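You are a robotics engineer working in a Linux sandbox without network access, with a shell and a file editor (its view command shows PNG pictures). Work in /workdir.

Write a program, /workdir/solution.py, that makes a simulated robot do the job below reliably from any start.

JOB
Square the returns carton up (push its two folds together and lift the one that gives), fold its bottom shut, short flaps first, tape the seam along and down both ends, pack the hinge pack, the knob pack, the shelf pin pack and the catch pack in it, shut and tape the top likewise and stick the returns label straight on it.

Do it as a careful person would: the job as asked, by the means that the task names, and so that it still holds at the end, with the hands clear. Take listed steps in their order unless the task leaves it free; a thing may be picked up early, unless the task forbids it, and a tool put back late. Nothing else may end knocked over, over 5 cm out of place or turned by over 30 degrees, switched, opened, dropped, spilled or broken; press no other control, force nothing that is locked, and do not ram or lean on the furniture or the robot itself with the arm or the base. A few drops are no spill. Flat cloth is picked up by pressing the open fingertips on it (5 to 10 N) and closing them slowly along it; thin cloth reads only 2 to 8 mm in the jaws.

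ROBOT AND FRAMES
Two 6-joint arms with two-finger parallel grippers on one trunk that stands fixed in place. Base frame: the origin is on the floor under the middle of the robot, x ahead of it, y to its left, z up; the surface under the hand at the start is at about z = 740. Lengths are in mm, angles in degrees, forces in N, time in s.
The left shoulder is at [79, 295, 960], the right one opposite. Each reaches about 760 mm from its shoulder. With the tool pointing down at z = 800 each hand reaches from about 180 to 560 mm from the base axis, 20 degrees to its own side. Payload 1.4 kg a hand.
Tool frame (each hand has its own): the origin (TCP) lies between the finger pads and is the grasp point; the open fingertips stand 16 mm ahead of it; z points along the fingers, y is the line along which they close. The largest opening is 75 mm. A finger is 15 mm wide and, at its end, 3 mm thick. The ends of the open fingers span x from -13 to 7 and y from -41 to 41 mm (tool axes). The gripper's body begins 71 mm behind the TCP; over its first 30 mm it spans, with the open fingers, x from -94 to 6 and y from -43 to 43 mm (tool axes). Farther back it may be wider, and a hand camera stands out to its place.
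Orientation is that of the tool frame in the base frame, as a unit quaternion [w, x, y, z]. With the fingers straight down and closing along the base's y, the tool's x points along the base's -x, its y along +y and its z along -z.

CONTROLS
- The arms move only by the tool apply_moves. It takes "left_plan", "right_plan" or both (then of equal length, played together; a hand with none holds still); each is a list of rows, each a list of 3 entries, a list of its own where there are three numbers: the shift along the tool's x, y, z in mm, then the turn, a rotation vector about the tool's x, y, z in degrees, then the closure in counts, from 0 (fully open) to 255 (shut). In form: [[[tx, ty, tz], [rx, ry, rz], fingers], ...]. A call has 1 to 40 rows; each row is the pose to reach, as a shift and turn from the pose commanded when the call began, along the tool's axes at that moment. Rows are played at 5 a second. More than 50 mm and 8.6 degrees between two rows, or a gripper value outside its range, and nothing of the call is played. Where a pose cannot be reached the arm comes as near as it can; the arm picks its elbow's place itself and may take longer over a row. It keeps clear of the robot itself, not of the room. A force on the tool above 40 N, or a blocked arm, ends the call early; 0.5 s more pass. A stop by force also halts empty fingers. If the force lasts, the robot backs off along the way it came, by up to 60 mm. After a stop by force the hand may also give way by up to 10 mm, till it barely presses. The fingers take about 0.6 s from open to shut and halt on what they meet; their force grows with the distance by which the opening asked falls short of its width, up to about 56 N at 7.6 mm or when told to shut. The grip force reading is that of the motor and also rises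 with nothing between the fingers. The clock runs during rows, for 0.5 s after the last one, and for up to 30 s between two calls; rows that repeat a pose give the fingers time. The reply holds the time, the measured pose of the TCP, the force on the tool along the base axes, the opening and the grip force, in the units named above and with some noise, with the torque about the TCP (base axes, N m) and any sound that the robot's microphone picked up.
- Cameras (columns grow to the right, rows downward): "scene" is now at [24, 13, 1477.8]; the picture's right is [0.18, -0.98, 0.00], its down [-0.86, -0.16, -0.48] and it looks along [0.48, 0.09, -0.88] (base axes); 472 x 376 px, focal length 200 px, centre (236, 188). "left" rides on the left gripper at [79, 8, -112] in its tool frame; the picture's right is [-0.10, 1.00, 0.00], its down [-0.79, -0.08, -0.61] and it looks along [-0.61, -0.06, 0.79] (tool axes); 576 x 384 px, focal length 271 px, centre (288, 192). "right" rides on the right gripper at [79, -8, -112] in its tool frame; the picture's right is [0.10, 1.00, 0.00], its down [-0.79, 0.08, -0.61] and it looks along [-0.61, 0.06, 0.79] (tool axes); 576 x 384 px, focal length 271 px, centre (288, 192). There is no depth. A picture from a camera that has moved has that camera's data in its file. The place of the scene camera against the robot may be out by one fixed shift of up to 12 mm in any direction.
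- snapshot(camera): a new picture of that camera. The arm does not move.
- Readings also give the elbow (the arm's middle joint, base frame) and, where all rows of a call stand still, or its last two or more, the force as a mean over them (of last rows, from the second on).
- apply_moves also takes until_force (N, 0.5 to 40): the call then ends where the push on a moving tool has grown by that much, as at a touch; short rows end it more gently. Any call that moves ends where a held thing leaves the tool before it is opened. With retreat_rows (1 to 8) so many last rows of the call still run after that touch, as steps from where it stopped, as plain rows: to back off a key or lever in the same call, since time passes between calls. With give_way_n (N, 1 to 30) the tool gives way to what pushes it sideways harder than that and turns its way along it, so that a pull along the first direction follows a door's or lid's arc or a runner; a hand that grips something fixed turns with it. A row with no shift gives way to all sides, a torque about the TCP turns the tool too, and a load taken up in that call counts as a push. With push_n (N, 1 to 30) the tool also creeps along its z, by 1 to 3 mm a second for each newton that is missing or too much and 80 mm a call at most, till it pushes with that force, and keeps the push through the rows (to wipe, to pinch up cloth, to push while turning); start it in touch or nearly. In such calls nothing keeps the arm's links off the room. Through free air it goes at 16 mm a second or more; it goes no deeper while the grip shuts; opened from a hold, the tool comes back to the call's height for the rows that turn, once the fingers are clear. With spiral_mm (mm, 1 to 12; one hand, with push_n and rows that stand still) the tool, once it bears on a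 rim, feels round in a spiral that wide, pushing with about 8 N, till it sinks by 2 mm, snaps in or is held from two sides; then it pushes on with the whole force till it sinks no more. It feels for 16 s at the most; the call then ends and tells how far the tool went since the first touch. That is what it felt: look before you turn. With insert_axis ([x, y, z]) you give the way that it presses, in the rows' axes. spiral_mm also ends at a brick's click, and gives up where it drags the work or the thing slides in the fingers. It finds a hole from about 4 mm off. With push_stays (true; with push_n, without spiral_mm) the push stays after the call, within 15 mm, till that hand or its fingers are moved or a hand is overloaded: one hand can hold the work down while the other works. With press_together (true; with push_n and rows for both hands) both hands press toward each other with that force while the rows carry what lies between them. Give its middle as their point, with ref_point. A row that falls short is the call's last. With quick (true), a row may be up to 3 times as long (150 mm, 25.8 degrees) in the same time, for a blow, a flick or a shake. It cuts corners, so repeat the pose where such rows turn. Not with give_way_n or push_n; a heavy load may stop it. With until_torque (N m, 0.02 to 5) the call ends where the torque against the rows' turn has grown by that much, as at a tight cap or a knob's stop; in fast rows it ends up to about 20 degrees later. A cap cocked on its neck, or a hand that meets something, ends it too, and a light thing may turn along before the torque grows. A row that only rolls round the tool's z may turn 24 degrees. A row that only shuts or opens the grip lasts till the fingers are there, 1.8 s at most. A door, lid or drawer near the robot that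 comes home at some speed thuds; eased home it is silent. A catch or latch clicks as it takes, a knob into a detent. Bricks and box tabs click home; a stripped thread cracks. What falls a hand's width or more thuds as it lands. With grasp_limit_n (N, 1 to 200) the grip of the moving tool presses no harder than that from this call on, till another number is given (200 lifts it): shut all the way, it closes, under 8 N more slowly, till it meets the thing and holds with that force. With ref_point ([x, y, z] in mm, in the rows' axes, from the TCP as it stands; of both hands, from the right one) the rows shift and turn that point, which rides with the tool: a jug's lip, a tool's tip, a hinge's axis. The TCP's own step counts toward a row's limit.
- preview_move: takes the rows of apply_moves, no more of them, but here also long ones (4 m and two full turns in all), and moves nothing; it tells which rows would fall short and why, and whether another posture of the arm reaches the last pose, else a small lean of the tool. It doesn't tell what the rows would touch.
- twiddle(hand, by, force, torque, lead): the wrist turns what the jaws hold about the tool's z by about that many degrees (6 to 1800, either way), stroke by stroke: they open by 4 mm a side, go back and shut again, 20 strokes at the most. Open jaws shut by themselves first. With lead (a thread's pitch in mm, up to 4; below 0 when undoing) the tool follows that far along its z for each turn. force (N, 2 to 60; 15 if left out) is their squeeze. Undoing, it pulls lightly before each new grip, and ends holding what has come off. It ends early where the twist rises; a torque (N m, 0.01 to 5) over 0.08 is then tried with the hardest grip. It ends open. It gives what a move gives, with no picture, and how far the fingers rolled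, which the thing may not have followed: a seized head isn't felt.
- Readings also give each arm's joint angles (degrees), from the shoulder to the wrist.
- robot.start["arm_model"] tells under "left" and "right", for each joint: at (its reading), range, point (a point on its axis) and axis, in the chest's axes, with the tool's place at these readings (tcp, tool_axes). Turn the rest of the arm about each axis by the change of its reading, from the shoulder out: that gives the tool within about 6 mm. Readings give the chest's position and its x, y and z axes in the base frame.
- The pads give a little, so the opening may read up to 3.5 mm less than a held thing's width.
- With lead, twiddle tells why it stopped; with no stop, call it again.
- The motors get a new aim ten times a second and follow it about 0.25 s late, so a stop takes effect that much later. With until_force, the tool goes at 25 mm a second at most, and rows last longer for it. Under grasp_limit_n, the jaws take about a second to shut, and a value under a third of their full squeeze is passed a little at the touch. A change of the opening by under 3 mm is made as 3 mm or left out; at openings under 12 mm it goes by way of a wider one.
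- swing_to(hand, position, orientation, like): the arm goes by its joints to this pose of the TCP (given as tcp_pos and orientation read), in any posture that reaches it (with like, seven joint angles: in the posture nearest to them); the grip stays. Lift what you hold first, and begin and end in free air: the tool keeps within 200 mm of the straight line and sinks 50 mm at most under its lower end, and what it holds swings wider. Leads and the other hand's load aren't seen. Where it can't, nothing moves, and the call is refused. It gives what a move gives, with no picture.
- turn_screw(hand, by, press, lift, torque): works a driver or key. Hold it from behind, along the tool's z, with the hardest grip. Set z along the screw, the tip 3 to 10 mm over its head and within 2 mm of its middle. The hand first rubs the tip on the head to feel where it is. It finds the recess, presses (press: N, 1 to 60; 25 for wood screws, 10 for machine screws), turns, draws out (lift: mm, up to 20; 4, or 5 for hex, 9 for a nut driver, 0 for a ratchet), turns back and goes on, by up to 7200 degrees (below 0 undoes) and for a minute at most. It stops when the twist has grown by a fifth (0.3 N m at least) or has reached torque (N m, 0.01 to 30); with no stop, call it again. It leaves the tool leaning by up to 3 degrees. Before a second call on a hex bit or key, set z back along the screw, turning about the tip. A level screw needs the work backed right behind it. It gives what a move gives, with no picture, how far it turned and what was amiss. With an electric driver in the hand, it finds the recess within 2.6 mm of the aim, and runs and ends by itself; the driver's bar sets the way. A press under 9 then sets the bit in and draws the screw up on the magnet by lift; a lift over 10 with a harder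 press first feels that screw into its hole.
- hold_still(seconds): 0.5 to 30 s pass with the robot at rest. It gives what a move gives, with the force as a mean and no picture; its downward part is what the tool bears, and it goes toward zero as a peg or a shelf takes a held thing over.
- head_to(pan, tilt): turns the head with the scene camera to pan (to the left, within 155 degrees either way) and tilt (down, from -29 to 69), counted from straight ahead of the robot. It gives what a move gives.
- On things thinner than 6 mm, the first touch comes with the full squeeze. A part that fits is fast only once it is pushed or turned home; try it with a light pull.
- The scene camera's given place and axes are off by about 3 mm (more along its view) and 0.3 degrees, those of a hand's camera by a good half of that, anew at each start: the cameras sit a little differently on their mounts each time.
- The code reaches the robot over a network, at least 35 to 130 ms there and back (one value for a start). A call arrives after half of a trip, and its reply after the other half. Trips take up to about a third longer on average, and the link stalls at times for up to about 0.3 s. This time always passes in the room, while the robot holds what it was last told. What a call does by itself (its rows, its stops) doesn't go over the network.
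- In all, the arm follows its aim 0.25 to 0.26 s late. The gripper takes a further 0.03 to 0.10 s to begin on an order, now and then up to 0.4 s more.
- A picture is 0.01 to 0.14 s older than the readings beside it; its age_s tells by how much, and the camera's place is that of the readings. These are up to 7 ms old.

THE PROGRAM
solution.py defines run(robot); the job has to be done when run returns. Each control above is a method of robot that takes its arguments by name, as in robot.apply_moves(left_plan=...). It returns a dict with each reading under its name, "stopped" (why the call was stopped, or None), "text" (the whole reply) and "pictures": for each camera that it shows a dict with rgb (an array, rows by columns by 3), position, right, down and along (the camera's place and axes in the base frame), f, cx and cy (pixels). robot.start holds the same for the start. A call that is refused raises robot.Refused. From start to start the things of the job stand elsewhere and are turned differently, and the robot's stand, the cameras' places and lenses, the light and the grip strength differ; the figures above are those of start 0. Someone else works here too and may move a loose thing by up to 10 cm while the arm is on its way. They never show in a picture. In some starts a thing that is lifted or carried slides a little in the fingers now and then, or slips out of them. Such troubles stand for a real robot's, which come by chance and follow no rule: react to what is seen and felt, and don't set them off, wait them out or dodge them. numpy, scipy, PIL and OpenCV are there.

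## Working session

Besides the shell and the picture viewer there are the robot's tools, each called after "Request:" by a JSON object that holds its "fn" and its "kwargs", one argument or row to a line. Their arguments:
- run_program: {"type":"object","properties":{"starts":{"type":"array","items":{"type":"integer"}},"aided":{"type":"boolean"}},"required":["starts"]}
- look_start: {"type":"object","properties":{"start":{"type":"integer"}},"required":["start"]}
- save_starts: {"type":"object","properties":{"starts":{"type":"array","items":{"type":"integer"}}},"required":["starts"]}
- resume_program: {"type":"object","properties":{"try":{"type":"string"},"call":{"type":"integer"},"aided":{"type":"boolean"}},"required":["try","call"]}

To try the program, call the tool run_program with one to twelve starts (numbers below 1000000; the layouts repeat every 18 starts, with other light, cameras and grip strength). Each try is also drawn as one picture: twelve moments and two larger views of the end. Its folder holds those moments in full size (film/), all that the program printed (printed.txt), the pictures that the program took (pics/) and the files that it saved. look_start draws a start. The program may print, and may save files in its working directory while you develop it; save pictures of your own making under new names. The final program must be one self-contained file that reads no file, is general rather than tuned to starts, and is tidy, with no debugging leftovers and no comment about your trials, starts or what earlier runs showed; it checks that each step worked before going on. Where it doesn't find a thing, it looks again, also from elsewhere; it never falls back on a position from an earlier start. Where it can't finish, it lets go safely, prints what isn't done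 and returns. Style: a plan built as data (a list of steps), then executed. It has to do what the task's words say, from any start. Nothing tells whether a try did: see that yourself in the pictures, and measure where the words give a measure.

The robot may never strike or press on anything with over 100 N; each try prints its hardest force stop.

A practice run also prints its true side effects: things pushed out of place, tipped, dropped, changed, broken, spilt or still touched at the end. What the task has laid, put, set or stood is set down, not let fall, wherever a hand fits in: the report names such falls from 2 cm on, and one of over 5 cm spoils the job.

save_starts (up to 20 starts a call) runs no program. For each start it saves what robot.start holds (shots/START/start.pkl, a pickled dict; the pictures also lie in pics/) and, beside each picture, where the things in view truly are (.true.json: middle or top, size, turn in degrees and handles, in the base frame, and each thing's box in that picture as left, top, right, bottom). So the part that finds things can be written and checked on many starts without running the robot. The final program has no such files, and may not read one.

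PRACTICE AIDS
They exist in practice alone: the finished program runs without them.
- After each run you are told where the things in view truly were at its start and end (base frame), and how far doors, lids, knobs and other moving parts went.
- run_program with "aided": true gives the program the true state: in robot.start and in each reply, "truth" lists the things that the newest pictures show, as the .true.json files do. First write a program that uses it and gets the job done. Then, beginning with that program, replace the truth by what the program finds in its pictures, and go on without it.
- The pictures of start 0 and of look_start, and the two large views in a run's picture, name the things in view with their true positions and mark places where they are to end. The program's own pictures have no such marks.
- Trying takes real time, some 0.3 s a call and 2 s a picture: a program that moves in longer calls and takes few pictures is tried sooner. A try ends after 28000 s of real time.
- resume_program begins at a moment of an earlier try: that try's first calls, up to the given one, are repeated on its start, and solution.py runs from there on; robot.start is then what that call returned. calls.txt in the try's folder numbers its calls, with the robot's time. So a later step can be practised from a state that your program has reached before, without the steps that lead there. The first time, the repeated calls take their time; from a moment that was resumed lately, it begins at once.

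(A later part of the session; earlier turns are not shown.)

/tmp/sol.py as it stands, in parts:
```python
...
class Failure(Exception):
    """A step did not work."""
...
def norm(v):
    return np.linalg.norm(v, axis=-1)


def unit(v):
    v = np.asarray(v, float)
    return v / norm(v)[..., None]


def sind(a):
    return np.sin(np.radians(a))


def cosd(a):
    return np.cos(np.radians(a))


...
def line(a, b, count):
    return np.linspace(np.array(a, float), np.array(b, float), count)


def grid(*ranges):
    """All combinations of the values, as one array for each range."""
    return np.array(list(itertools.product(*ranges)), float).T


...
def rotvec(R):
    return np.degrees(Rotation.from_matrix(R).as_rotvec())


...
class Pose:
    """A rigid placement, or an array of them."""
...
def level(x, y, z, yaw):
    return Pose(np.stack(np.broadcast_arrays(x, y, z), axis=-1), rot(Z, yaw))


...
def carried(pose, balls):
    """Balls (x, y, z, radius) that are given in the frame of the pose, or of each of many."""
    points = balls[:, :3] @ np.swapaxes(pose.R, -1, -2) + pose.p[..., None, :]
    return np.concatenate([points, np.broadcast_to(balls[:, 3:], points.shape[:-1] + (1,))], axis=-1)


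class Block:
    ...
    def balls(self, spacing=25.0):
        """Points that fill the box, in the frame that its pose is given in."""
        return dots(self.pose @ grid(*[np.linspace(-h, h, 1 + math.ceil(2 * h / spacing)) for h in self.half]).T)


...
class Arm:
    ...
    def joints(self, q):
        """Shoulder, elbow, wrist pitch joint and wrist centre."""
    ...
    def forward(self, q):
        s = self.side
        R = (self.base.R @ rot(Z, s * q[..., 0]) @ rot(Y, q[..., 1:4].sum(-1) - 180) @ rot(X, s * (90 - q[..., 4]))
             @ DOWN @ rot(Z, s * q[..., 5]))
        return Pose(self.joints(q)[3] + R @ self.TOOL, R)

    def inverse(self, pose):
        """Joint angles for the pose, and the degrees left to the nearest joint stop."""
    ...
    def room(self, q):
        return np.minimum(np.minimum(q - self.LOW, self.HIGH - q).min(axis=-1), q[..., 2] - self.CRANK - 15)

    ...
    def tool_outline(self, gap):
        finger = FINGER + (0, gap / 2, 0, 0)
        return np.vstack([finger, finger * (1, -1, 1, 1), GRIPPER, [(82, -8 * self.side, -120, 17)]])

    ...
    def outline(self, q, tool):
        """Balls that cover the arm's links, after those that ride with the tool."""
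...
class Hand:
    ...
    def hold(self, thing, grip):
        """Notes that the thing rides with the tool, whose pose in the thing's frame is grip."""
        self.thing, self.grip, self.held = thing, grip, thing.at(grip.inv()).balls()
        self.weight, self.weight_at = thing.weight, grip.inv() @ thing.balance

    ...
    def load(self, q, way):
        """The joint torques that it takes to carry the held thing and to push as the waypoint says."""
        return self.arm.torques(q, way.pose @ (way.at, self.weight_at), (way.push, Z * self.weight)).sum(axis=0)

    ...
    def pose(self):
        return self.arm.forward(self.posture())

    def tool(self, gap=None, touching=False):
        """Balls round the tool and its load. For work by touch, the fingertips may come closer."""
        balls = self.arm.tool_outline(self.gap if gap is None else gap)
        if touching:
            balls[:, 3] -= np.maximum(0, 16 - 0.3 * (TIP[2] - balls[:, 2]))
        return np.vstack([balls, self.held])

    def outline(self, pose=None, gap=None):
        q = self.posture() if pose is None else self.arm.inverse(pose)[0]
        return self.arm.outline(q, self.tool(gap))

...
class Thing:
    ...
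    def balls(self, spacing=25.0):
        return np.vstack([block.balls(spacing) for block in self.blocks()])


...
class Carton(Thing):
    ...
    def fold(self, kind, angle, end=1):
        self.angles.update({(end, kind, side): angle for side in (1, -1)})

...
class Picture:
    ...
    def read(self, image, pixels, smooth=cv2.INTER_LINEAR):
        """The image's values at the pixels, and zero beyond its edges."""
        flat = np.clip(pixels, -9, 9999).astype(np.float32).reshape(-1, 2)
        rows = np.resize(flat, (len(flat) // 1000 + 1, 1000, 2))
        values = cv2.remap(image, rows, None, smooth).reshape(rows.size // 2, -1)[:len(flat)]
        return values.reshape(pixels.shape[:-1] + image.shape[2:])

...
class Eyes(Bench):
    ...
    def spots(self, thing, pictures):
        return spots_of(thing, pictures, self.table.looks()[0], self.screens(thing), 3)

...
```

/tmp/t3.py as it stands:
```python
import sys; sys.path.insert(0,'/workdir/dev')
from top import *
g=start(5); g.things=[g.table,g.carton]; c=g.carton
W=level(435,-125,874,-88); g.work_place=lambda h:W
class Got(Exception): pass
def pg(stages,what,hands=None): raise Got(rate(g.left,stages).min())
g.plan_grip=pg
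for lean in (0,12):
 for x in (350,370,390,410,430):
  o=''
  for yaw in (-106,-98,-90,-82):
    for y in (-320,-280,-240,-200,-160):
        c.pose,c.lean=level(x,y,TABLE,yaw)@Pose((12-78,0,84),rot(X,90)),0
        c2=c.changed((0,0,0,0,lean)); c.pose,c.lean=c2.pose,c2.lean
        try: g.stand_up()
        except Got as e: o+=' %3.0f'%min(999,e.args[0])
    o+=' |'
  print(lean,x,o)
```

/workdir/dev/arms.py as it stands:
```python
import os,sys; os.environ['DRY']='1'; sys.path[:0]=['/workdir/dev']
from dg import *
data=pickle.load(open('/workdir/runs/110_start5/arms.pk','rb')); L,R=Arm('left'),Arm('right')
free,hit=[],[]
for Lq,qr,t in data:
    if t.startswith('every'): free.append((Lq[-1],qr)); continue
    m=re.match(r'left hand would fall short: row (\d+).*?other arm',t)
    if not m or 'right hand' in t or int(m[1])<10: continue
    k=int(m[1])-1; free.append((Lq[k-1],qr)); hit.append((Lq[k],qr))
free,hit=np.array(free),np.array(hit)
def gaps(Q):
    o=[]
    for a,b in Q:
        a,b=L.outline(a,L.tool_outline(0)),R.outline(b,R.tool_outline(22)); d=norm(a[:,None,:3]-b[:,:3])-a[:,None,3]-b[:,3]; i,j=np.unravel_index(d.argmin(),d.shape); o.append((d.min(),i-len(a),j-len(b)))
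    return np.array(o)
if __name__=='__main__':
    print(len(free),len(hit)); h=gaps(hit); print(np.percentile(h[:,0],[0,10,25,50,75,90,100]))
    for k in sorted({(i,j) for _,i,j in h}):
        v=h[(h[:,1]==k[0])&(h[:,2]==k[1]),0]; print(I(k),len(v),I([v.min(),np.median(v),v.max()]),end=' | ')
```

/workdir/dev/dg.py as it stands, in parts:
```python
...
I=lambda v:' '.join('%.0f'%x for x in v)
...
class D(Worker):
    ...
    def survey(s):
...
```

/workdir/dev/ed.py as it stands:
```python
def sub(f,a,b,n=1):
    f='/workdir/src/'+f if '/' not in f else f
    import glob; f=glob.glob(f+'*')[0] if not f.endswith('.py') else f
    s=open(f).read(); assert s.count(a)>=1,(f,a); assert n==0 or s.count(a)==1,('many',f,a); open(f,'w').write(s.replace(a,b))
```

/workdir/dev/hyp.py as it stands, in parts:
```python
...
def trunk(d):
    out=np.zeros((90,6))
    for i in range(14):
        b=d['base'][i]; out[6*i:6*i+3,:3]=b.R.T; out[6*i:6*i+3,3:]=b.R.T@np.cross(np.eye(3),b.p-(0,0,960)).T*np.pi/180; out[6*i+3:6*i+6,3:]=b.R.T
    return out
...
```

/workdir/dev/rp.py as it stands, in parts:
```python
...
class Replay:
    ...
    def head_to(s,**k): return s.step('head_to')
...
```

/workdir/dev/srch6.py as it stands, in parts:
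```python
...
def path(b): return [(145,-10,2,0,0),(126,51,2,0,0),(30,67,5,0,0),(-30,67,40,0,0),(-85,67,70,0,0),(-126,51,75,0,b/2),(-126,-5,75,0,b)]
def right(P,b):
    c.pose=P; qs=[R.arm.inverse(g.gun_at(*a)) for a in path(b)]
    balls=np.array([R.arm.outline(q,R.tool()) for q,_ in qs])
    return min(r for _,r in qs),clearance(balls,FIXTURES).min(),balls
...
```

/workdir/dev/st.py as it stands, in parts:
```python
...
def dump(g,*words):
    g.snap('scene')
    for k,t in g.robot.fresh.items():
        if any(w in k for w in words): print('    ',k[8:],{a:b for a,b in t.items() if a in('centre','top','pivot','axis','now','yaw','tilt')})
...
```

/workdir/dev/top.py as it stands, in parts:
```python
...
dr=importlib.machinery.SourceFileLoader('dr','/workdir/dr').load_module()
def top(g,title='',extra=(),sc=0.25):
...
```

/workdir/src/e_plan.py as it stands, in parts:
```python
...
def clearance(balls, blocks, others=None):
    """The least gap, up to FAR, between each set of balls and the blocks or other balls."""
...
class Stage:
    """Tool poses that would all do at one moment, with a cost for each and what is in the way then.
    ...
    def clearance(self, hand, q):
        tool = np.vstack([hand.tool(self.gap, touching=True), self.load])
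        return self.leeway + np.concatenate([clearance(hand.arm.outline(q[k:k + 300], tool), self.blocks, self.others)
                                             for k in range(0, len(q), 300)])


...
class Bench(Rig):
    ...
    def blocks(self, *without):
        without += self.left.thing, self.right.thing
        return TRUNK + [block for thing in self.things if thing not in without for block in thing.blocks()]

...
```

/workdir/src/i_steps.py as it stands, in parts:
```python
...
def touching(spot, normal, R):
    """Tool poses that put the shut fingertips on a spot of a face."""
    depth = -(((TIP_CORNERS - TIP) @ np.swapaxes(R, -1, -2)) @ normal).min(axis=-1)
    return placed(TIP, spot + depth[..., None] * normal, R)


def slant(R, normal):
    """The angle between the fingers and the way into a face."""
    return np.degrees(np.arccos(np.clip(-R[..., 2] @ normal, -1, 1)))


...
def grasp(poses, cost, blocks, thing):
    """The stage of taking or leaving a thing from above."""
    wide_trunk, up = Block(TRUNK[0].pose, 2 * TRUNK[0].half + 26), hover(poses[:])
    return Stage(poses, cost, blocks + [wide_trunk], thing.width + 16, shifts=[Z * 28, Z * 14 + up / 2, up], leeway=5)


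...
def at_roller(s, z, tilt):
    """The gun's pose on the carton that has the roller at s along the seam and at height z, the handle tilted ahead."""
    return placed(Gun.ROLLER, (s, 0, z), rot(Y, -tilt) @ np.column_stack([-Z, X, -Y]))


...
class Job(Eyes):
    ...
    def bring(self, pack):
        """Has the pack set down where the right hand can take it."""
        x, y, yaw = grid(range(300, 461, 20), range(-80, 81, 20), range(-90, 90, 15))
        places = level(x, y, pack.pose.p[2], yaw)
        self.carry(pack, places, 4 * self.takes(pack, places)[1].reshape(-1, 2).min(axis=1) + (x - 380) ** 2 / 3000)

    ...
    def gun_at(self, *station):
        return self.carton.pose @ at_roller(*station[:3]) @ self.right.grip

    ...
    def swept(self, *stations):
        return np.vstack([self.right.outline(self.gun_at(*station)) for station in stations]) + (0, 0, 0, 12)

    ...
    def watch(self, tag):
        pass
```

```bash
cd /workdir; cat > /tmp/t2.py <<'EOF'
import sys; sys.path[:0]=['/workdir/dev']
from arms import *
def links(arm,q,x):
    sh,el,wr,ce=arm.joints(q); side=rot(Z,arm.side*q[...,0])[...,1]
    out=rot(Z,arm.side*q[...,0])[...,0]; a=(q[...,1]+q[...,2])[...,None]; u=out*sind(a)+Z*cosd(a); n=Z*sind(a)-out*cosd(a)
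    back=np.cross(side,ce-wr)/-arm.WRIST
    knee=el+u*x[0]+n*x[1]; end=wr+u*x[2]+n*x[3]
    pts=np.concatenate([line(sh,el,9)[2:],line(knee,end,10),line(wr+30*back,ce+65*back,3),[ce+35*back]]); pts=np.moveaxis(pts,0,-2)
    r=np.r_[[x[4]]*6,x[5],np.linspace(x[6],x[7],10),[x[8]]*3,30]
    return np.concatenate([pts,np.broadcast_to(r,pts.shape[:-1])[...,None]],-1)
T={id(Q):(carried(L.forward(Q[:,0]),L.tool_outline(0)[-32:]),carried(R.forward(Q[:,1]),R.tool_outline(22)[-32:])) for Q in(free,hit)}
def G(Q,x):
    a,b=[np.concatenate([t+(0,0,0,x[9]),links(arm,Q[:,k],x)],1) for k,(arm,t) in enumerate(zip((L,R),T[id(Q)]))]
    return (norm(a[:,:,None,:3]-b[:,None,:,:3])-a[:,:,None,3]-b[:,None,:,3]).min(axis=(1,2))
x0=vec(20,55,0,0,45,50,48,40,34,0)
f=lambda x:np.r_[np.maximum(0,G(hit,x))*2,np.maximum(0,-G(free,x)),(x-x0)/15]
r=optimize.least_squares(f,x0,loss='soft_l1',f_scale=3,diff_step=None); x=r.x; print(x)
print(np.percentile(G(hit,x),[0,10,25,50,75,90,97,100]),np.percentile(G(free,x),[0,3,10,25,50]))
EOF
python3 /tmp/t2.py
```

```text
[ 45.6  81.2   7.8 -28.9  45.   72.1  49.2  35.   50.6   3. ]
[-16.1  -7.1  -4.8  -2.4   0.4   2.1   4.5  15.4] [-23.6 -10.1  -4.2  -2.2   0.7]
```

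```bash
cd /workdir; cat > /tmp/t2.py <<'EOF'
import sys; sys.path[:0]=['/workdir/dev']
from arms import *
def links(arm,q,x):
    sh,el,wr,ce=arm.joints(q); side=rot(Z,arm.side*q[...,0])[...,1]
    out=rot(Z,arm.side*q[...,0])[...,0]; a=(q[...,1]+q[...,2])[...,None]; u=out*sind(a)+Z*cosd(a); n=Z*sind(a)-out*cosd(a)
    back=np.cross(side,ce-wr)/-arm.WRIST
    knee=el+u*x[0]+n*x[1]; end=wr+u*x[2]+n*x[3]
    pts=np.concatenate([line(sh,el,7)[2:],line(knee,end,8),line(wr+30*back,ce+65*back,3),[ce+35*back]]); pts=np.moveaxis(pts,0,-2)
    r=np.r_[[x[4]]*4,x[5],np.linspace(x[6],x[7],8),[x[8]]*3,30]
    return np.concatenate([pts,np.broadcast_to(r,pts.shape[:-1])[...,None]],-1)
T={id(Q):(carried(L.forward(Q[:,0]),L.tool_outline(0)[-12:]),carried(R.forward(Q[:,1]),R.tool_outline(22)[-12:])) for Q in(free,hit)}
def G(Q,x):
    a,b=[np.concatenate([t+(0,0,0,x[9]),links(arm,Q[:,k],x)],1) for k,(arm,t) in enumerate(zip((L,R),T[id(Q)]))]
    return (norm(a[:,:,None,:3]-b[:,None,:,:3])-a[:,:,None,3]-b[:,None,:,3]).min(axis=(1,2))
x0=vec(20,55,0,0,45,50,48,40,34,0); rng=np.random.default_rng(0); o=[]
f=lambda x:np.r_[np.maximum(0,G(hit,x))*1.5,np.maximum(0,-G(free,x)),(x-x0)/25]
for k in range(8):
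    r=optimize.least_squares(f,x0+rng.normal(size=10)*(25,15,15,10,8,10,10,8,5,3),loss='soft_l1',f_scale=3,max_nfev=25); o.append((r.cost,r.x))
for c,x in sorted(o,key=lambda t:t[0])[:4]: print('%.0f'%c,x,np.percentile(G(hit,x),[0,10,50,90,97,100]),np.percentile(G(free,x),[0,3,10,50]))
EOF
time python3 /tmp/t2.py
```

```text
1552 [ 46.5  80.5  -2.9 -27.4  59.4  71.4  49.3  35.   57.7   0.7] [-18.3  -7.2  -1.7   3.1   6.   18. ] [-21.5  -9.5  -5.3   1.1]
1552 [ 46.   80.9  -4.9 -26.1  59.2  71.2  49.2  35.6  58.2   0.7] [-18.2  -7.4  -1.7   3.1   5.8  17.8] [-21.6  -9.5  -5.2   1.1]
1556 [ 47.4  79.8  -6.2 -27.4  60.3  72.2  49.2  35.5  56.8   0.7] [-18.   -7.2  -1.7   3.    6.1  18.3] [-21.6  -9.7  -5.2   1.2]
1582 [ 50.3  76.2   8.7 -34.1  65.6  68.2  50.7  32.7  54.2   0.5] [-18.4  -7.   -1.9   3.1   8.8  19.2] [-22.6  -9.2  -4.5   1.2]
real	0m55.047s
user	0m41.648s
sys	0m13.581s
```

```bash
cd /workdir; python3 - <<'EOF'
s=open('/tmp/t2.py').read()
s=s[:s.index('x0=vec')]+'''
def full(y): return vec(y[0],y[1],0,y[2],45,y[3],y[4],y[5],34,0)
y0=vec(30,60,0,55,45,38,10); rng=np.random.default_rng(0); o=[]
H=lambda Q,y:G(Q,full(y))-y[6]
f=lambda y:np.r_[np.maximum(0,H(hit,y))*1.5,np.maximum(0,-H(free,y)),(y-y0)/25]
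for k in range(5):
    r=optimize.least_squares(f,y0+rng.normal(size=7)*(25,15,10,10,10,8,5),loss='soft_l1',f_scale=3,max_nfev=25); o.append((r.cost,r.x))
for c,y in sorted(o,key=lambda t:t[0])[:3]: print('%.0f'%c,y,np.percentile(H(hit,y),[0,10,50,90,97,100]),np.percentile(H(free,y),[0,3,10,50]))
'''
open('/tmp/t3.py','w').write(s)
EOF
python3 /tmp/t3.py
```

```text
2074 [ 56.2  72.1 -39.8  64.5  46.   25.7  11. ] [-17.4  -6.7  -1.6   3.6  14.9  28.5] [-23.   -8.7  -4.6   1.5]
2074 [ 56.2  72.1 -39.8  64.5  46.   25.7  11. ] [-17.4  -6.7  -1.6   3.6  14.9  28.5] [-23.   -8.7  -4.6   1.5]
2078 [ 57.1  71.8 -42.1  64.5  46.   24.3  11.2] [-17.8  -6.9  -1.6   3.9  14.2  27.6] [-22.7  -8.9  -4.5   1.4]
```

```bash
cd /workdir; python3 - <<'EOF'
s=open('/tmp/t2.py').read()
s=s[:s.index('T={id')]+'''
x=vec(46.5,80.5,-2.9,-27.4,59.4,71.4,49.3,35,57.7,0)
import importlib.machinery as M; dr=M.SourceFileLoader('dr','/workdir/dr').load_module()
g=D(dr.Dry(1)); g.survey(); c=g.carton; c.lean=0; c.fold(0,90); c.fold(1,90); c.fold(0,90,-1); c.fold(1,90,-1)
g.things=[g.table,c,g.gun,g.feeder,g.leaflet]; g.gun.pose=level(350,-660,769,20); g.right.hold(g.gun,WORK_GRIP); g.right.gap=22; Lh=g.left
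for X_,y,z,yaw in [(400,-230,795,-94),(400,-210,795,-94),(400,-200,795,-90),(420,-180,795,-90),(440,-150,795,-86),(430,-122,874,-85),(400,-180,874,-85)]:
  print(X_,y,z,yaw,end=': ')
  for last in ([(-140,36,85),(-126,36,85),(-126,-6,72)],[(-140,26,90),(-126,26,90),(-126,-6,80)]):
    c.pose=level(X_,y,z,yaw); others=np.vstack([links(g.right.arm,g.right.arm.inverse(g.gun_at(*s))[0],x) for s in last]); old=g.swept(*last)-(0,0,0,12)
    print('T%.0f F%.0f'%(clearance(old,TRUNK),clearance(old,g.feeder.blocks())),end=' ')
    A=ATTITUDES[slant(ATTITUDES,Z)<62]; spots=grid((-95,-60,-20,30,80),(-70,0,70)).T
    index,spot=grid(range(len(A)),range(len(spots))).astype(int); top=np.column_stack([spots,np.full(len(spots),55)])
    poses=c.pose@touching(top[spot],Z,A[index]); q,room=Lh.arm.inverse(poses); ok=np.flatnonzero(room>10)
    gap=np.minimum(*[Stage(poses,0,g.blocks(),0,old[old[:,3]<40]).clearance(Lh,Lh.arm.inverse(poses[ok]+Z*dz)[0]) for dz in (0,25)])
    a=links(Lh.arm,Lh.arm.inverse(poses[ok]-Z*8)[0],x); gap2=(norm(a[:,:,None,:3]-others[:,:3])-a[:,:,None,3]-others[:,3]).min(axis=(1,2))-99*(gap<10)
    k=ok[gap2.argmax()]
    print('c%.0f %s s%.0f r%.0f'%(gap2.max(),I(spots[spot[k]]),slant(poses[k].R,Z),room[k]),I(poses[k].R[:,2]*10),end=' | ')
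  print()
'''
open('/tmp/t3.py','w').write(s)
EOF
python3 /tmp/t3.py
```

```text
400 -230 795 -94: T25 F17 c6 -60 0 s40 r39 2 -6 -8 | T10 F1 c25 -60 70 s60 r49 1 -9 -5 | 
400 -210 795 -94: T23 F11 c16 -60 70 s50 r42 2 -8 -6 | T7 F1 c35 -60 70 s60 r54 1 -9 -5 | 
400 -200 795 -90: T7 F12 c27 -60 70 s50 r50 2 -7 -6 | T-7 F1 c45 -60 70 s60 r57 2 -8 -5 | 
420 -180 795 -90: T16 F2 c33 -60 70 s50 r49 2 -7 -6 | T-1 F-7 c52 -60 70 s60 r54 2 -8 -5 | 
440 -150 795 -86: T9 F-5 c46 -60 -70 s40 r60 0 -6 -8 | T-11 F-12 c63 -95 -70 s30 r53 0 -5 -9 | 
430 -122 874 -85: T40 F40 c30 -95 -70 s30 r50 4 -3 -9 | T22 F40 c41 -95 -70 s40 r63 3 -6 -8 | 
400 -180 874 -85: T32 F40 c14 -60 -70 s50 r62 1 -8 -6 | T6 F40 c26 -95 -70 s40 r65 3 -6 -8 | 
```

```bash
cd /workdir; cat > solution.py <<'EOF'
import sys; sys.path.insert(0,'/workdir/dev')
from dg import *
def run(robot):
    g=D(robot); L,R=g.hands; rng=np.random.default_rng(2); data=[]; t0=time.time()
    def row(h,q): p=h.sent.inv()@h.nominal.forward(q); return [p.p.tolist(),rotvec(p.R).tolist(),180]
    qa=vec(-30,-10,75,60,90,0)
    while len(data)<200 and time.time()-t0<420:
        c=level(rng.uniform(370,450),rng.uniform(-230,-90),795,rng.uniform(-96,-74))
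        dz=np.r_[150,np.arange(80,-61,-5)]
        qr,room=R.nominal.inverse(c@at_roller(rng.uniform(-170,-60),30,rng.uniform(70,90))@WORK_GRIP+dz[:,None]*Z)
        if room.min()<3: continue
        gap=clearance(R.nominal.outline(qr,R.tool(22)),TRUNK)
        if gap[1]<15 or gap.min()>-15: continue
        Rq=[*line(R.q,qr[0],7)[1:-1],*qr]; Lq=[(L.q+qa)/2]+[qa]*(len(Rq)-1)
        try: t=robot.preview_move(left_plan=[row(L,q) for q in Lq],right_plan=[row(R,q) for q in Rq])['text']
        except robot.Refused as e: t='REF '+str(e)
        data.append((np.array(Rq),t))
    pickle.dump(data,open('trunk.pk','wb')); print(len(data),time.time()-t0); robot.head_to(pan=150,tilt=-20)
EOF
```

```text
(no output)
```

Request:
{"fn": "run_program", "kwargs": {
  "starts": [5],
  "aided": true
}}

```text
start 5: the program ran to its end; ended at 35 s after 201 calls; force stops 0; side effects: none; picture: runs/111_start5/film.png
truly, at the start (base frame, mm): returns carton middle [393.0, -97.0, 742.0], turned -90.0 degrees; hinge pack middle [292.0, 218.0, 760.0], turned 31.0 degrees; returns carton inside top [346.0, -97.0, 823.0], turned -90.0 degrees; knob pack middle [344.0, 339.0, 759.0], turned 170.0 degrees; shelf pin pack middle [500.0, 291.0, 755.0], turned 85.0 degrees; catch pack middle [422.0, 123.0, 757.0], turned 173.0 degrees; returns label middle [558.0, 144.0, 815.0], turned -94.0 degrees; returns carton left bottom flap middle [304.0, -67.0, 748.0], turned to 0.0 degrees (shut 90.0, open 0.0); returns carton front bottom flap middle [300.0, -97.0, 742.0], turned to 0.0 degrees (shut 90.0, open 0.0); returns carton left wall middle [394.0, -67.0, 748.0], turned to 2.0 degrees (shut 90.0, open 0.0); returns carton back bottom flap middle [299.0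, -257.0, 751.0], turned to 0.0 degrees (shut 90.0, open 0.0); returns carton back wall middle [393.0, -257.0, 751.0], turned to 178.0 degrees (shut 90.0, open 0.0); returns carton left top flap middle [483.0, -67.0, 748.0], turned to 0.0 degrees (shut 90.0, open 0.0); returns carton front top flap middle [487.0, -97.0, 742.0], turned to 0.0 degrees (shut 90.0, open 0.0); returns carton back top flap middle [487.0, -257.0, 751.0], turned to 0.0 degrees (shut 90.0, open 0.0); label feeder middle [583.0, 142.0, 777.0], turned -94.0 degrees
truly, at the end (base frame, mm): returns carton middle [393.0, -97.0, 742.0], turned -90.0 degrees; hinge pack middle [292.0, 218.0, 760.0], turned 31.0 degrees; returns carton inside top [346.0, -97.0, 823.0], turned -90.0 degrees; knob pack middle [344.0, 339.0, 759.0], turned 170.0 degrees; shelf pin pack middle [500.0, 291.0, 755.0], turned 85.0 degrees; catch pack middle [422.0, 123.0, 757.0], turned 173.0 degrees; returns label middle [558.0, 144.0, 815.0], turned -94.0 degrees; returns carton left bottom flap middle [304.0, -67.0, 748.0], turned to 0.0 degrees (shut 90.0, open 0.0); returns carton front bottom flap middle [300.0, -97.0, 742.0], turned to 0.0 degrees (shut 90.0, open 0.0); returns carton left wall middle [394.0, -67.0, 748.0], turned to 2.0 degrees (shut 90.0, open 0.0); returns carton back bottom flap middle [299.0, -257.0, 751.0], turned to 0.0 degrees (shut 90.0, open 0.0); returns carton back wall middle [393.0, -257.0, 751.0], turned to 178.0 degrees (shut 90.0, open 0.0); returns carton left top flap middle [483.0, -67.0, 748.0], turned to 0.0 degrees (shut 90.0, open 0.0); returns carton front top flap middle [487.0, -97.0, 742.0], turned to 0.0 degrees (shut 90.0, open 0.0); returns carton back top flap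 middle [487.0, -257.0, 751.0], turned to 0.0 degrees (shut 90.0, open 0.0); label feeder middle [583.0, 142.0, 777.0], turned -94.0 degrees
truly, parts that move: returns carton left bottom flap turns from 90 (shut) to 0 (open) degrees: 0 at the start, 0 to 0 on the way, 0 at the end; returns carton front bottom flap turns from 90 (shut) to 0 (open) degrees: 0 at the start, 0 to 0 on the way, 0 at the end; returns carton left wall turns from 90 (shut) to 0 (open) degrees: 2 at the start, 2 to 2 on the way, 2 at the end; returns carton back bottom flap turns from 90 (shut) to 0 (open) degrees: 0 at the start, 0 to 0 on the way, 0 at the end; returns carton back wall turns from 90 (shut) to 0 (open) degrees: 178 at the start, 178 to 178 on the way, 178 at the end; returns carton left top flap turns from 90 (shut) to 0 (open) degrees: 0 at the start, 0 to 0 on the way, 0 at the end; returns carton front top flap turns from 90 (shut) to 0 (open) degrees: 0 at the start, 0 to 0 on the way, 0 at the end; returns carton back top flap turns from 90 (shut) to 0 (open) degrees: 0 at the start, 0 to 0 on the way, 0 at the end
```

```bash
cd /workdir; cat >> dev/arms.py <<'EOF'
tf,th=[],[]; import collections; kinds=collections.Counter()
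for Rq,t in pickle.load(open('/workdir/runs/111_start5/trunk.pk','rb')):
    if t.startswith('every'): tf.append(Rq[-1]); continue
    m=re.match(r'right hand would fall short: row (\d+).*?: (the arm would meet[^;]*)',t); kinds[m and m[2]]+=1
    if not m or int(m[1])<8: continue
    k=int(m[1])-1; tf.append(Rq[k-1]); th.append(Rq[k])
tf,th=np.array(tf),np.array(th)
if __name__=='__main__':
    print('\n',kinds,len(tf),len(th)); b=R.outline(th,R.tool_outline(22)); d=TRUNK[0].gaps(b); i=d.argmin(1)-b.shape[1]
    for k in set(i): print(k,(i==k).sum(),np.percentile(d.min(1)[i==k],[0,50,100]))
    print(np.percentile(TRUNK[0].gaps(R.outline(tf,R.tool_outline(22))).min(1),[0,10,50,90]))
EOF
python3 dev/arms.py | tail -9
```

```text
[-20.9  -8.3  -1.3   7.2  19.1  29.3  41.7]
-46 -10 1 37 37 37 | -42 -11 1 37 37 37 | -24 -11 1 30 30 30 | -23 -85 1 17 17 17 | -23 -57 1 16 16 16 | -23 -11 3 18 19 25 | -23 -10 2 34 35 36 | -16 -16 3 2 10 28 | -16 -11 3 33 37 41 | -10 -10 1 0 0 0 | -10 -2 1 9 9 9 | -9 -11 2 -19 -12 -6 | -9 -10 12 -6 -2 0 | -9 -9 10 -18 -1 4 | -9 -8 2 -14 -5 4 | -9 -2 4 -14 -10 4 | -8 -11 34 -21 -5 8 | -8 -10 27 -3 3 16 | -8 -9 1 -0 -0 -0 | -8 -3 1 -14 -14 -14 | -8 -2 2 -10 -1 7 | -7 -11 59 -10 8 25 | -7 -10 21 -2 24 30 | -7 -9 1 -12 -12 -12 | -7 -8 1 -12 -12 -12 | -7 -7 1 -10 -10 -10 | -7 -2 1 4 4 4 | -6 -11 30 9 24 40 | -6 -10 5 22 31 35 | -6 -9 2 28 30 31 | -6 -8 1 2 2 2 | -6 -7 1 3 3 3 | -5 -11 4 17 34 42 | 
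 Counter({"the arm would meet the robot's body": 167}) 200 167
-9 1 [-30.2 -30.2 -30.2]
-8 4 [-24.8 -18.9 -11.5]
-7 19 [-24.8 -16.   -3.3]
-6 62 [-29.8 -14.4  -0.9]
-5 81 [-47.9 -35.5 -13.8]
[-64.3 -40.5 -21.5  -8.1]
```

```bash
cd /workdir; cat > /tmp/t2.py <<'EOF'
import sys; sys.path[:0]=['/workdir/dev']
from arms import *
def links(arm,q,x):
    sh,el,wr,ce=arm.joints(q); side=rot(Z,arm.side*q[...,0])[...,1]
    back=np.cross(side,ce-wr)/-arm.WRIST
    knee=el+(wr-el)*x[0]/252+np.cross(wr-el,side)*x[1]/252
    pts=np.concatenate([line(sh,el,6)[2:],line(knee,wr,7),line(wr+30*back,ce+65*back,3),[ce+35*back]]); pts=np.moveaxis(pts,0,-2)
    r=np.r_[[45]*2,x[5],x[2],np.linspace(x[3],x[4],7),[34]*3,30]
    return np.concatenate([pts,np.broadcast_to(r,pts.shape[:-1])[...,None]],-1)
T={id(Q):(carried(L.forward(Q[:,0]),L.tool_outline(0)[-12:]),carried(R.forward(Q[:,1]),R.tool_outline(22)[-12:])) for Q in(free,hit)}
def G(Q,x):
    a,b=[np.concatenate([t,links(arm,Q[:,k],x)],1) for k,(arm,t) in enumerate(zip((L,R),T[id(Q)]))]
    return (norm(a[:,:,None,:3]-b[:,None,:,:3])-a[:,:,None,3]-b[:,None,:,3]).min(axis=(1,2))
H=lambda Q,x:TRUNK[0].gaps(links(R,Q,x)).min(1)
x0=vec(60,60,68,50,45,50); rng=np.random.default_rng(0); o=[]
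f=lambda x:np.r_[np.maximum(0,G(hit,x))*3,np.maximum(0,-G(free,x)),np.maximum(0,H(th,x))*2,(x-x0)/25]
for k in range(4):
    r=optimize.least_squares(f,x0+rng.normal(size=6)*(25,15,10,10,8,8),loss='soft_l1',f_scale=6,max_nfev=25); o.append((r.cost,r.x))
for c,x in sorted(o,key=lambda t:t[0])[:2]+[(0,vec(60,50,72,55,45,60))]: print('%.0f'%c,x,np.percentile(G(hit,x),[0,10,50,90,97,100]),np.percentile(G(free,x),[0,3,10,50]),np.percentile(H(th,x),[0,10,50,90,100]))
EOF
python3 /tmp/t2.py
```

```text
6461 [54.1 67.6 64.1 46.7 58.7 89.1] [-27.8  -9.1  -2.8   1.5   5.1  43.7] [-34.  -16.9  -8.8  -0.6] [-61.6 -58.2 -30.8 -11.7  -2.6]
6547 [53.6 70.4 71.5 46.8 56.8 87.3] [-25.7  -9.7  -3.1   1.6   6.7  46.3] [-32.8 -15.5  -8.8  -0.6] [-59.7 -56.3 -28.9  -9.9  -0.9]
0 [60. 50. 72. 55. 45. 60.] [-13.3  -3.4   4.4  14.   20.7  48.8] [-30.1  -8.6  -2.4   6.9] [-47.9 -44.5 -17.4  -1.4   6.5]
```

```bash
cd /workdir; cat > /tmp/t3.py <<'EOF'
import sys; sys.path[:0]=['/workdir/dev']
from arms import *
def big(b,r1,r2): b=b.copy(); b[...,-13,3]=r1; b[...,-12,3]=r2; return b
def G(Q,r1,r2):
    a,b=L.outline(Q[:,0],L.tool_outline(0)[-32:]),big(R.outline(Q[:,1],R.tool_outline(22)[-32:]),r1,r2)
    return (norm(a[:,:,None,:3]-b[:,None,:,:3])-a[:,:,None,3]-b[:,None,:,3]).min(axis=(1,2))
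for r in ((45,45),(60,70),(80,70),(85,75),(90,65),(70,80),(95,80)): print(r,np.percentile(G(hit,*r),[0,10,50,90,97,99,100]))
import importlib.machinery as M; dr=M.SourceFileLoader('dr','/workdir/dr').load_module()
g=D(dr.Dry(1)); g.survey(); c=g.carton; c.lean=0; c.fold(0,90); c.fold(1,90); c.fold(0,90,-1); c.fold(1,90,-1)
g.things=[g.table,c,g.gun,g.feeder,g.leaflet]; g.gun.pose=level(350,-660,769,20); g.right.hold(g.gun,WORK_GRIP); g.right.gap=22; Lh=g.left
for X_,y,z,yaw in [(400,-210,795,-94),(400,-190,795,-90),(400,-170,795,-90),(400,-170,795,-86),(420,-170,795,-90),(440,-150,795,-86),(430,-122,874,-85),(400,-180,874,-85)]:
  print(X_,y,z,yaw,end=': ')
  for last in ([(-140,36,85),(-126,36,85),(-126,-6,68)],):
    c.pose=level(X_,y,z,yaw); old=np.vstack([big(g.right.outline(g.gun_at(*s)),85,75) for s in last]); o=g.swept(*last)-(0,0,0,12)
    print('T%.0f F%.0f'%(clearance(o,TRUNK),clearance(o,g.feeder.blocks())),end=' ')
    A=ATTITUDES[slant(ATTITUDES,Z)<62]; spots=grid((-85,-55,-20,30),(-64,0,64)).T
    index,spot=grid(range(len(A)),range(len(spots))).astype(int); top=np.column_stack([spots,np.full(len(spots),55)])
    poses=c.pose@touching(top[spot],Z,A[index]); q,room=Lh.arm.inverse(poses); ok=np.flatnonzero(room>10)
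    gap=Stage(poses,0,g.blocks(),0).clearance(Lh,q[ok]); gap2=Stage(poses,0,[],0,old).clearance(Lh,q[ok])-99*(gap<10)
    for lim in (42,52,62):
      k=ok[(gap2-99*(slant(poses[ok].R,Z)>lim)).argmax()]
      print('c%.0f %s s%.0f r%.0f'%(gap2[ok==k][0],I(spots[spot[k]]),slant(poses[k].R,Z),room[k]),I(poses[k].R[:,2]*10),end=' | ')
  print()
EOF
python3 /tmp/t3.py
```

```text
(45, 45) [-20.9  -8.3   7.2  29.3  37.1  39.4  41.7]
(60, 70) [-20.9  -8.3   7.   28.9  36.9  39.4  41.7]
(80, 70) [-20.9  -8.7   7.   28.4  36.8  39.4  41.7]
(85, 75) [-24.  -10.1   6.6  27.9  36.1  38.   41.7]
(90, 65) [-20.9  -8.7   6.6  28.4  35.8  38.   41.7]
(70, 80) [-29.  -12.2   4.5  28.   34.9  38.   41.7]
(95, 80) [-29.  -12.2   4.3  25.7  34.8  38.   41.7]
400 -210 795 -94: T23 F18 c25 -20 0 s40 r34 2 -6 -8 | c25 -20 0 s40 r34 2 -6 -8 | c25 -20 0 s40 r34 2 -6 -8 | 
400 -190 795 -90: T6 F13 c40 -20 -64 s30 r35 0 -5 -9 | c40 -20 -64 s30 r35 0 -5 -9 | c40 -20 -64 s30 r35 0 -5 -9 | 
400 -170 795 -90: T4 F9 c40 -20 -64 s20 r28 0 -3 -9 | c40 -20 -64 s20 r28 0 -3 -9 | c40 -20 -64 s20 r28 0 -3 -9 | 
400 -170 795 -86: T-13 F11 c40 -20 -64 s30 r39 0 -5 -9 | c40 -20 -64 s30 r39 0 -5 -9 | c40 -20 -64 s30 r39 0 -5 -9 | 
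420 -170 795 -90: T14 F4 c40 -20 -64 s30 r32 0 -5 -9 | c40 -20 -64 s30 r32 0 -5 -9 | c40 -20 -64 s30 r32 0 -5 -9 | 
440 -150 795 -86: T9 F-2 c40 -55 -64 s20 r11 0 -3 -9 | c40 -55 -64 s20 r11 0 -3 -9 | c40 -55 -64 s20 r11 0 -3 -9 | 
430 -122 874 -85: T40 F40 c40 -55 -64 s20 r11 0 -3 -9 | c40 -55 -64 s20 r11 0 -3 -9 | c40 -55 -64 s20 r11 0 -3 -9 | 
400 -180 874 -85: T32 F40 c35 -20 -64 s40 r50 3 -6 -8 | c35 -20 -64 s40 r50 3 -6 -8 | c35 -20 -64 s40 r50 3 -6 -8 | 
```

```bash
cd /workdir; python3 - <<'EOF'
s=open('/tmp/t3.py').read()
s=s.replace('''def big(b,r1,r2): b=b.copy(); b[...,-13,3]=r1; b[...,-12,3]=r2; return b''','''def big(b,u,n,r):
    el,wr,sh=b[...,-12,:3],b[...,-5,:3],b[...,-15,:3]; a=unit(wr-el); up=unit(el-sh); up=unit(up-a*(up*a).sum(-1,keepdims=True))
    k=el+a*u+up*n; e=np.concatenate([k,0*k[...,:1]+r],-1); return np.concatenate([e[...,None,:],b],-2)''')
s=s.replace("def G(Q,r1,r2):","def G(Q,*r):").replace(",r1,r2)\n    return",",*r)\n    return")
s=s.replace("for r in ((45,45),(60,70),(80,70),(85,75),(90,65),(70,80),(95,80)):","for r in ((60,60,55),(50,60,60),(40,50,70),(60,50,65),(30,60,65),(50,70,55),(50,40,80)):").replace(",85,75)",",50,60,62)")
open('/tmp/t3.py','w').write(s)
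EOF
python3 /tmp/t3.py
```

```text
(60, 60, 55) [-53.9 -42.6 -27.5  -1.4   5.1  13.8  20.9]
(50, 60, 60) [-61.4 -45.2 -30.8  -3.7   4.3   9.6  20.9]
(40, 50, 70) [-63.9 -46.3 -29.1  -2.2   5.2  10.7  20.9]
(60, 50, 65) [-55.9 -44.  -28.7  -2.7   3.9  10.3  20.9]
(30, 60, 65) [-66.7 -49.3 -28.4  -2.    6.7  14.9  20.9]
(50, 70, 55) [-64.2 -49.2 -34.   -5.9   4.2  10.2  20.9]
(50, 40, 80) [-64.4 -48.4 -34.   -8.    2.4   8.2  20.9]
400 -210 795 -94: T23 F18 c9 -55 64 s30 r17 2 -5 -9 | c13 -55 64 s50 r21 -1 -8 -6 | c13 -55 64 s50 r21 -1 -8 -6 | 
400 -190 795 -90: T6 F13 c24 -20 64 s40 r33 2 -6 -8 | c30 -20 64 s50 r31 0 -8 -6 | c30 -20 64 s50 r31 0 -8 -6 | 
400 -170 795 -90: T4 F9 c32 -20 64 s40 r40 4 -5 -8 | c33 -20 64 s50 r37 0 -8 -6 | c33 -20 64 s50 r37 0 -8 -6 | 
400 -170 795 -86: T-13 F11 c32 -20 64 s40 r44 4 -5 -8 | c32 -20 64 s40 r44 4 -5 -8 | c32 -20 64 s40 r44 4 -5 -8 | 
420 -170 795 -90: T14 F4 c30 -20 64 s40 r37 4 -5 -8 | c34 -20 64 s50 r28 0 -8 -6 | c34 -20 64 s50 r28 0 -8 -6 | 
440 -150 795 -86: T9 F-2 c39 -20 0 s30 r33 2 -4 -9 | c39 -20 0 s30 r33 2 -4 -9 | c39 -20 0 s30 r33 2 -4 -9 | 
430 -122 874 -85: T40 F40 c40 -20 0 s40 r51 6 -3 -8 | c40 -20 0 s40 r51 6 -3 -8 | c40 -20 0 s40 r51 6 -3 -8 | 
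400 -180 874 -85: T32 F40 c11 -55 0 s30 r40 4 -3 -9 | c17 -20 -64 s50 r58 1 -8 -6 | c17 -20 -64 s50 r58 1 -8 -6 | 
```

```bash
cd /workdir; python3 - <<'EOF'
import sys; sys.path.insert(0,'dev')
from ed import sub
sub('b_','''        back = np.cross(rot(Z, self.side * q[..., 0])[..., 1], centre - wrist) / -self.WRIST
        points = np.concatenate([line(shoulder, elbow, 6)[2:], line(elbow, wrist, 8)[1:],
''','''        hinge = rot(Z, self.side * q[..., 0])[..., 1]
        back = np.cross(hinge, centre - wrist) / -self.WRIST
        crank = elbow + 0.2 * (wrist - elbow) + 0.24 * np.cross(wrist - elbow, hinge)
        points = np.concatenate([line(shoulder, elbow, 6)[2:], [crank], line(elbow, wrist, 8)[1:],
''')
sub('b_',"np.r_[[45] * 4, np.linspace(72, 45, 7)","np.r_[[45] * 4, 59, np.linspace(72, 45, 7)")
sub('b_',"(4, 11))","(4, 12))")
sub('i_',"for station in stations]) + (0, 0, 0, 12)","for station in stations])")
sub('i_',"grid(range(400, 451, 10), range(-220, -99, 10), range(-94, -69, 4))","grid(range(390, 451, 10), range(-190, -99, 10), range(-94, -69, 4))")
sub('i_',"        cost[0] += -bother if now.R[2, 2] > 0.9 else 1e3\n","        cost[0] += -bother if now.R[2, 2] > 0.9 and y[0] > -200 else 1e3\n")
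sub('i_',"shifts=[-18 * X], load=self.gun.at(WORK_GRIP.inv()).balls(40)) for station in stations]","load=self.gun.at(WORK_GRIP.inv()).balls(40), leeway=8) for station in stations]")
sub('i_',"(-140, 36, 85), (-126, -6, 72), (-175, 15, 40)","(-140, 36, 85), (-126, -6, 68), (-175, 15, 40)")
sub('i_',"(-126, 15, 79, 7, 0), (-126, -6, 72, 7, 0)","(-126, 15, 77, 7, 0), (-126, -6, 68, 7, 0)")
sub('i_',"self.gun_at(-130, -4, 72)","self.gun_at(-130, -4, 68)")
sub('i_',"(108, 69, 3, 0, 0),\n                  (100, 66, 3, 0, -8)","(100, 70, 3, 0, 0),\n                  (92, 66, 3, 0, -8)")
sub('i_','''            for _ in range(4):
                self.go(hand, Way(pose + free @ bias, 0, push, at), step=9, turn=4, rest=1)
                lag = free @ (pose @ at - hand.pose() @ at)
                self.watch("roll")
                bias = free @ bias + 0.7 * lag * min(1, 15 / (norm(lag) + 1e-9))
                if norm(lag) < 8:
                    break
            if norm(lag) > 16:
                raise Failure("the tape gun is stuck")
''','''            for limit in (40, 22, 16):
                self.go(hand, Way(pose + free @ bias, 0, push, at), step=9, turn=4, rest=1)
                lag = free @ (pose @ at - hand.pose() @ at)
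                self.watch("roll")
                if norm(lag) > limit:
                    raise Failure("the tape gun is stuck")
                bias = free @ bias + 0.7 * lag * min(1, 15 / (norm(lag) + 1e-9))
                if norm(lag) < 8:
                    break
''')
EOF
python3 - <<'EOF'
import sys; sys.path[:0]=['/workdir/dev']
from arms import *
print(np.percentile(gaps(hit)[:,0],[0,10,50,90,97,100]))
EOF
./mk - 0 0 99; time LOUD=50 W=420 ./drall
```

```text
[-60.8 -44.5 -30.2  -3.4   4.4  16.6]

 0 park_gun 350 -660 20 slide 410 -200 -90 stand_up 430 -120 -82 shift 134 shift 134 tape turn_over shift 55 440 -140 -86 shift 55 440 -140 795 -86 tape take_label stick_label inspect_label return_gun aside END 397 1006 done 
 1 park_gun 350 -660 20 slide 390 -250 -90  grip l stand the carton up: cost 59 room 16 18 28 35 53 39 39 36 33 17 clear 5 6 24 13 8 8 8 7 6 40 stand_up 430 -160 -86 shift 134 shift 134 tape  plan l turn the carton: cost 58 room 23 13 15 16 16 14 11 4 7 7 7 clear 10 13 16 16 16 16 16 8 6 10 16 turn_over shift 55 430 -190 -86 shift 55 430 -190 795 -86 tape take_label stick_label inspect_label return_gun aside END 389 
 2 park_gun 350 -660 20 slide 400 -200 -90  grip l stand the carton up: cost 57 room 11 14 20 28 47 37 36 34 32 24 clear 13 6 24 13 8 8 8 7 6 40 stand_up 430 -130 -86 shift 134 shift 134 tape turn_over shift 55 430 -150 -90 shift 55 430 -150 795 -90 tape take_label stick_label inspect_label return_gun aside END 397 1011 done 
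 3 park_gun 350 -660 20 slide 380 -260 -94  grip l stand the carton up: cost 52 room 16 19 29 36 55 39 38 36 32 16 clear 6 6 24 13 8 8 8 7 6 40 stand_up 400 -180 -90 shift 134 shift 134 tape turn_over shift 55 390 -160 -94 shift 55 390 -160 795 -94 tape take_label stick_label inspect_label return_gun aside END 388 979 done 
 4 park_gun 350 -660 20 slide 410 -230 -90 stand_up 430 -120 -82 shift 134 shift 134 tape turn_over shift 55 440 -140 -86 shift 55 440 -140 795 -86 tape take_label stick_label inspect_label return_gun aside END 397 1010 done 
 5 park_gun 350 -660 20 slide 393 -177 -90  grip l stand the carton up: cost 63 room 9 12 15 23 44 40 39 37 34 34 clear 6 6 24 13 8 8 8 7 6 40 stand_up 430 -120 -82 shift 134 shift 134 tape turn_over shift 55 440 -140 -86 shift 55 440 -140 795 -86 tape take_label stick_label inspect_label return_gun aside END 390 983 done 
 6 park_gun 350 -660 20 slide 410 -200 -94  grip l stand the carton up: cost 55 room 13 17 23 31 46 37 36 34 32 24 clear 22 6 24 13 8 8 8 7 6 40 stand_up 430 -130 -86 shift 134 shift 134 tape turn_over shift 55 440 -140 -86 shift 55 440 -140 795 -86 tape take_label stick_label inspect_label return_gun aside END 397 1004 done 
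 7 park_gun 350 -660 20 slide 420 -210 -94 stand_up 420 -150 -86 shift 134 shift 134 tape turn_over shift 55 430 -150 -90 shift 55 430 -150 795 -90 tape take_label stick_label inspect_label return_gun aside END 388 985 done 
 8 park_gun 350 -660 20 slide 410 -200 -94 stand_up 430 -120 -82 shift 134 shift 134 tape turn_over shift 55 440 -140 -86 shift 55 440 -140 795 -86 tape take_label stick_label inspect_label return_gun aside END 397 998 done 
 9 park_gun 350 -660 20 slide 410 -230 -98 stand_up 400 -140 -78 shift 134  plan l fold the flaps: cost 60 room 19 15 16 7 16 clear 29 14 13 10 4 shift 134 tape turn_over shift 55 440 -140 -86 shift 55 440 -140 795 -86 tape take_label stick_label inspect_label return_gun aside END 406 1022 done 
 10 park_gun 350 -660 20 slide 410 -200 -94  grip l stand the carton up: cost 55 room 13 17 23 31 46 36 35 33 31 25 clear 22 6 24 13 8 8 8 7 6 40 stand_up 430 -120 -86 shift 134 shift 134 tape turn_over  grip l move the knob pack: cost 1070 room 23 24 29 34 26 26 26 26 clear 13 -0 0 21 9 9 12 21 pack the knob pack: no hand has room to move the knob pack free_hands END 200 501 NOT DONE pack the knob pack 
 11 park_gun 350 -660 20 slide 410 -200 -94 stand_up 430 -120 -82 shift 134 shift 134 tape turn_over shift 55 440 -140 -86 shift 55 440 -140 795 -86 tape take_label stick_label inspect_label return_gun aside END 397 1002 done 
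 12 park_gun 350 -660 20 slide 410 -200 -94 stand_up 430 -120 -82 shift 134 shift 134 tape turn_over shift 55 440 -140 -86 shift 55 440 -140 795 -86 tape take_label stick_label inspect_label return_gun aside END 397 1001 done 
 13 park_gun 350 -660 20 slide 410 -196 -92 stand_up 430 -120 -82 shift 134 shift 134 tape turn_over shift 55 440 -140 -86 shift 55 440 -140 795 -86 tape take_label stick_label inspect_label return_gun aside END 406 1031 done 
 14 park_gun 350 -660 20 slide 410 -200 -94 stand_up 430 -120 -82 shift 134 shift 134 tape turn_over shift 55 440 -140 -86 shift 55 440 -140 795 -86 tape take_label stick_label inspect_label return_gun aside END 397 1005 done 
 15 park_gun 350 -660 20 slide 420 -220 -98 stand_up 430 -120 -82 shift 134 shift 134 tape turn_over shift 55 440 -140 -86 shift 55 440 -140 795 -86 tape take_label stick_label inspect_label return_gun aside END 386 974 done 
 16 park_gun 350 -660 20 slide 400 -230 -90  grip l stand the carton up: cost 53 room 14 17 26 32 51 38 38 36 33 19 clear 13 6 24 13 8 8 8 7 6 40 stand_up 430 -150 -86 shift 134 shift 134 tape turn_over shift 55 430 -160 -86 shift 55 430 -160 795 -86 tape take_label stick_label inspect_label return_gun aside END 397 1007 done 
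 17 park_gun 350 -660 20 slide 400 -240 -94  grip l stand the carton up: cost 52 room 16 18 28 35 52 42 41 38 36 32 clear 17 6 24 13 8 8 8 7 6 40 stand_up 430 -140 -82 shift 134  plan l fold the flaps: cost 54 room 19 16 11 8 8 clear 28 12 12 5 10 shift 134 tape turn_over shift 55 440 -150 -86 shift 55 440 -150 795 -86 tape take_label stick_label inspect_label return_gun aside END 387 991 done 
real	4m26.378s
user	8m34.559s
sys	0m4.987s
```

```bash
cd /workdir; python3 - <<'EOF'
import sys; sys.path.insert(0,'dev')
from ed import sub
sub('i_','''        index, turn, end, along, lean = grid(np.argsort(cost)[:40], (0, 180), (0, 180), (-12, 0, 12), range(-30, 46, 15))
        index = index.astype(int)
        grips = Pose(along[:, None] * X + Z * (pack.size[2] / 2 - 3), rot(Z, end) @ DOWN @ rot(Y, -lean))
        places = places[index] @ Pose(R=rot(Z, turn))
        stages = [grasp(pack.pose @ grips, cost[index] + lean ** 2 / 400 + along ** 2 / 100, self.blocks(pack), pack),
                  grasp(places @ grips, 0, self.blocks(pack), pack)]
''','''        index, turn, end, along, lean, skew = grid(np.argsort(cost)[:30], (0, 180), (0, 180), (-12, 0, 12),
                                                   range(-30, 46, 15), (-9, 0, 9))
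        index = index.astype(int)
        grips = Pose(along[:, None] * X + Z * (pack.size[2] / 2 - 3), rot(Z, end) @ rot(X, skew) @ DOWN @ rot(Y, -lean))
        places, cost = places[index] @ Pose(R=rot(Z, turn)), cost[index] + lean ** 2 / 400 + along ** 2 / 100 + skew ** 2 / 4
        stages = [grasp(pack.pose @ grips, cost, self.blocks(pack), pack), grasp(places @ grips, 0, self.blocks(pack), pack)]
''')
EOF
cat > /tmp/t1.py <<'EOF'
import os,sys; os.environ['DRY']='1'; sys.path[:0]=['/workdir/dev','/workdir']
from dg import *
import dg; dg.LOUD=25
import importlib.machinery as M; dr=M.SourceFileLoader('dr','/workdir/dr').load_module()
g=D(dr.Dry(10)); g.survey(); c=g.carton; c.lean=0; c.pose=level(385,-230,795,-88); c.fold(0,90,-1); c.fold(1,90,-1); g.gun.pose=level(350,-660,769,20)
p=g.packs['knob pack']; print(I(p.pose.p),p.pose.yaw); g.things.remove(g.packs['hinge pack']); t=time.time(); g.bring(p); print(I(p.pose.p),time.time()-t)
EOF
python3 /tmp/t1.py
```

```text
196 262 759 83.0
  grip l move the knob pack: cost 1070 room 23 24 29 34 26 26 26 26 clear 13 -0 0 21 9 9 12 21Traceback (most recent call last):
  File "/tmp/t1.py", line 6, in <module>
    p=g.packs['knob pack']; print(I(p.pose.p),p.pose.yaw); g.things.remove(g.packs['hinge pack']); t=time.time(); g.bring(p); print(I(p.pose.p),time.time()-t)
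                                                                                                                  ~~~~~~~^^^
  File "/workdir/src/i_steps.py", line 520, in bring
    self.carry(pack, places, 4 * self.takes(pack, places)[1].reshape(-1, 2).min(axis=1) + (x - 380) ** 2 / 3000)
    ~~~~~~~~~~^^^^^^^^^^^^^^^^^^^^^^^^^^^^^^^^^^^^^^^^^^^^^^^^^^^^^^^^^^^^^^^^^^^^^^^^^^^^^^^^^^^^^^^^^^^^^^^^^^
  File "/workdir/src/i_steps.py", line 509, in carry
    hand, (start, end) = self.plan_grip(stages, f"move the {pack.name}")
                         ~~~~~~~~~~~~~~^^^^^^^^^^^^^^^^^^^^^^^^^^^^^^^^^
  File "/workdir/dev/dg.py", line 126, in plan_grip
    if cost[i]>=1e3: raise Failure(f"no hand has room to {what}")
                     ^^^^^^^^^^^^^^^^^^^^^^^^^^^^^^^^^^^^^^^^^^^^
a_geo.Failure: no hand has room to move the knob pack
```

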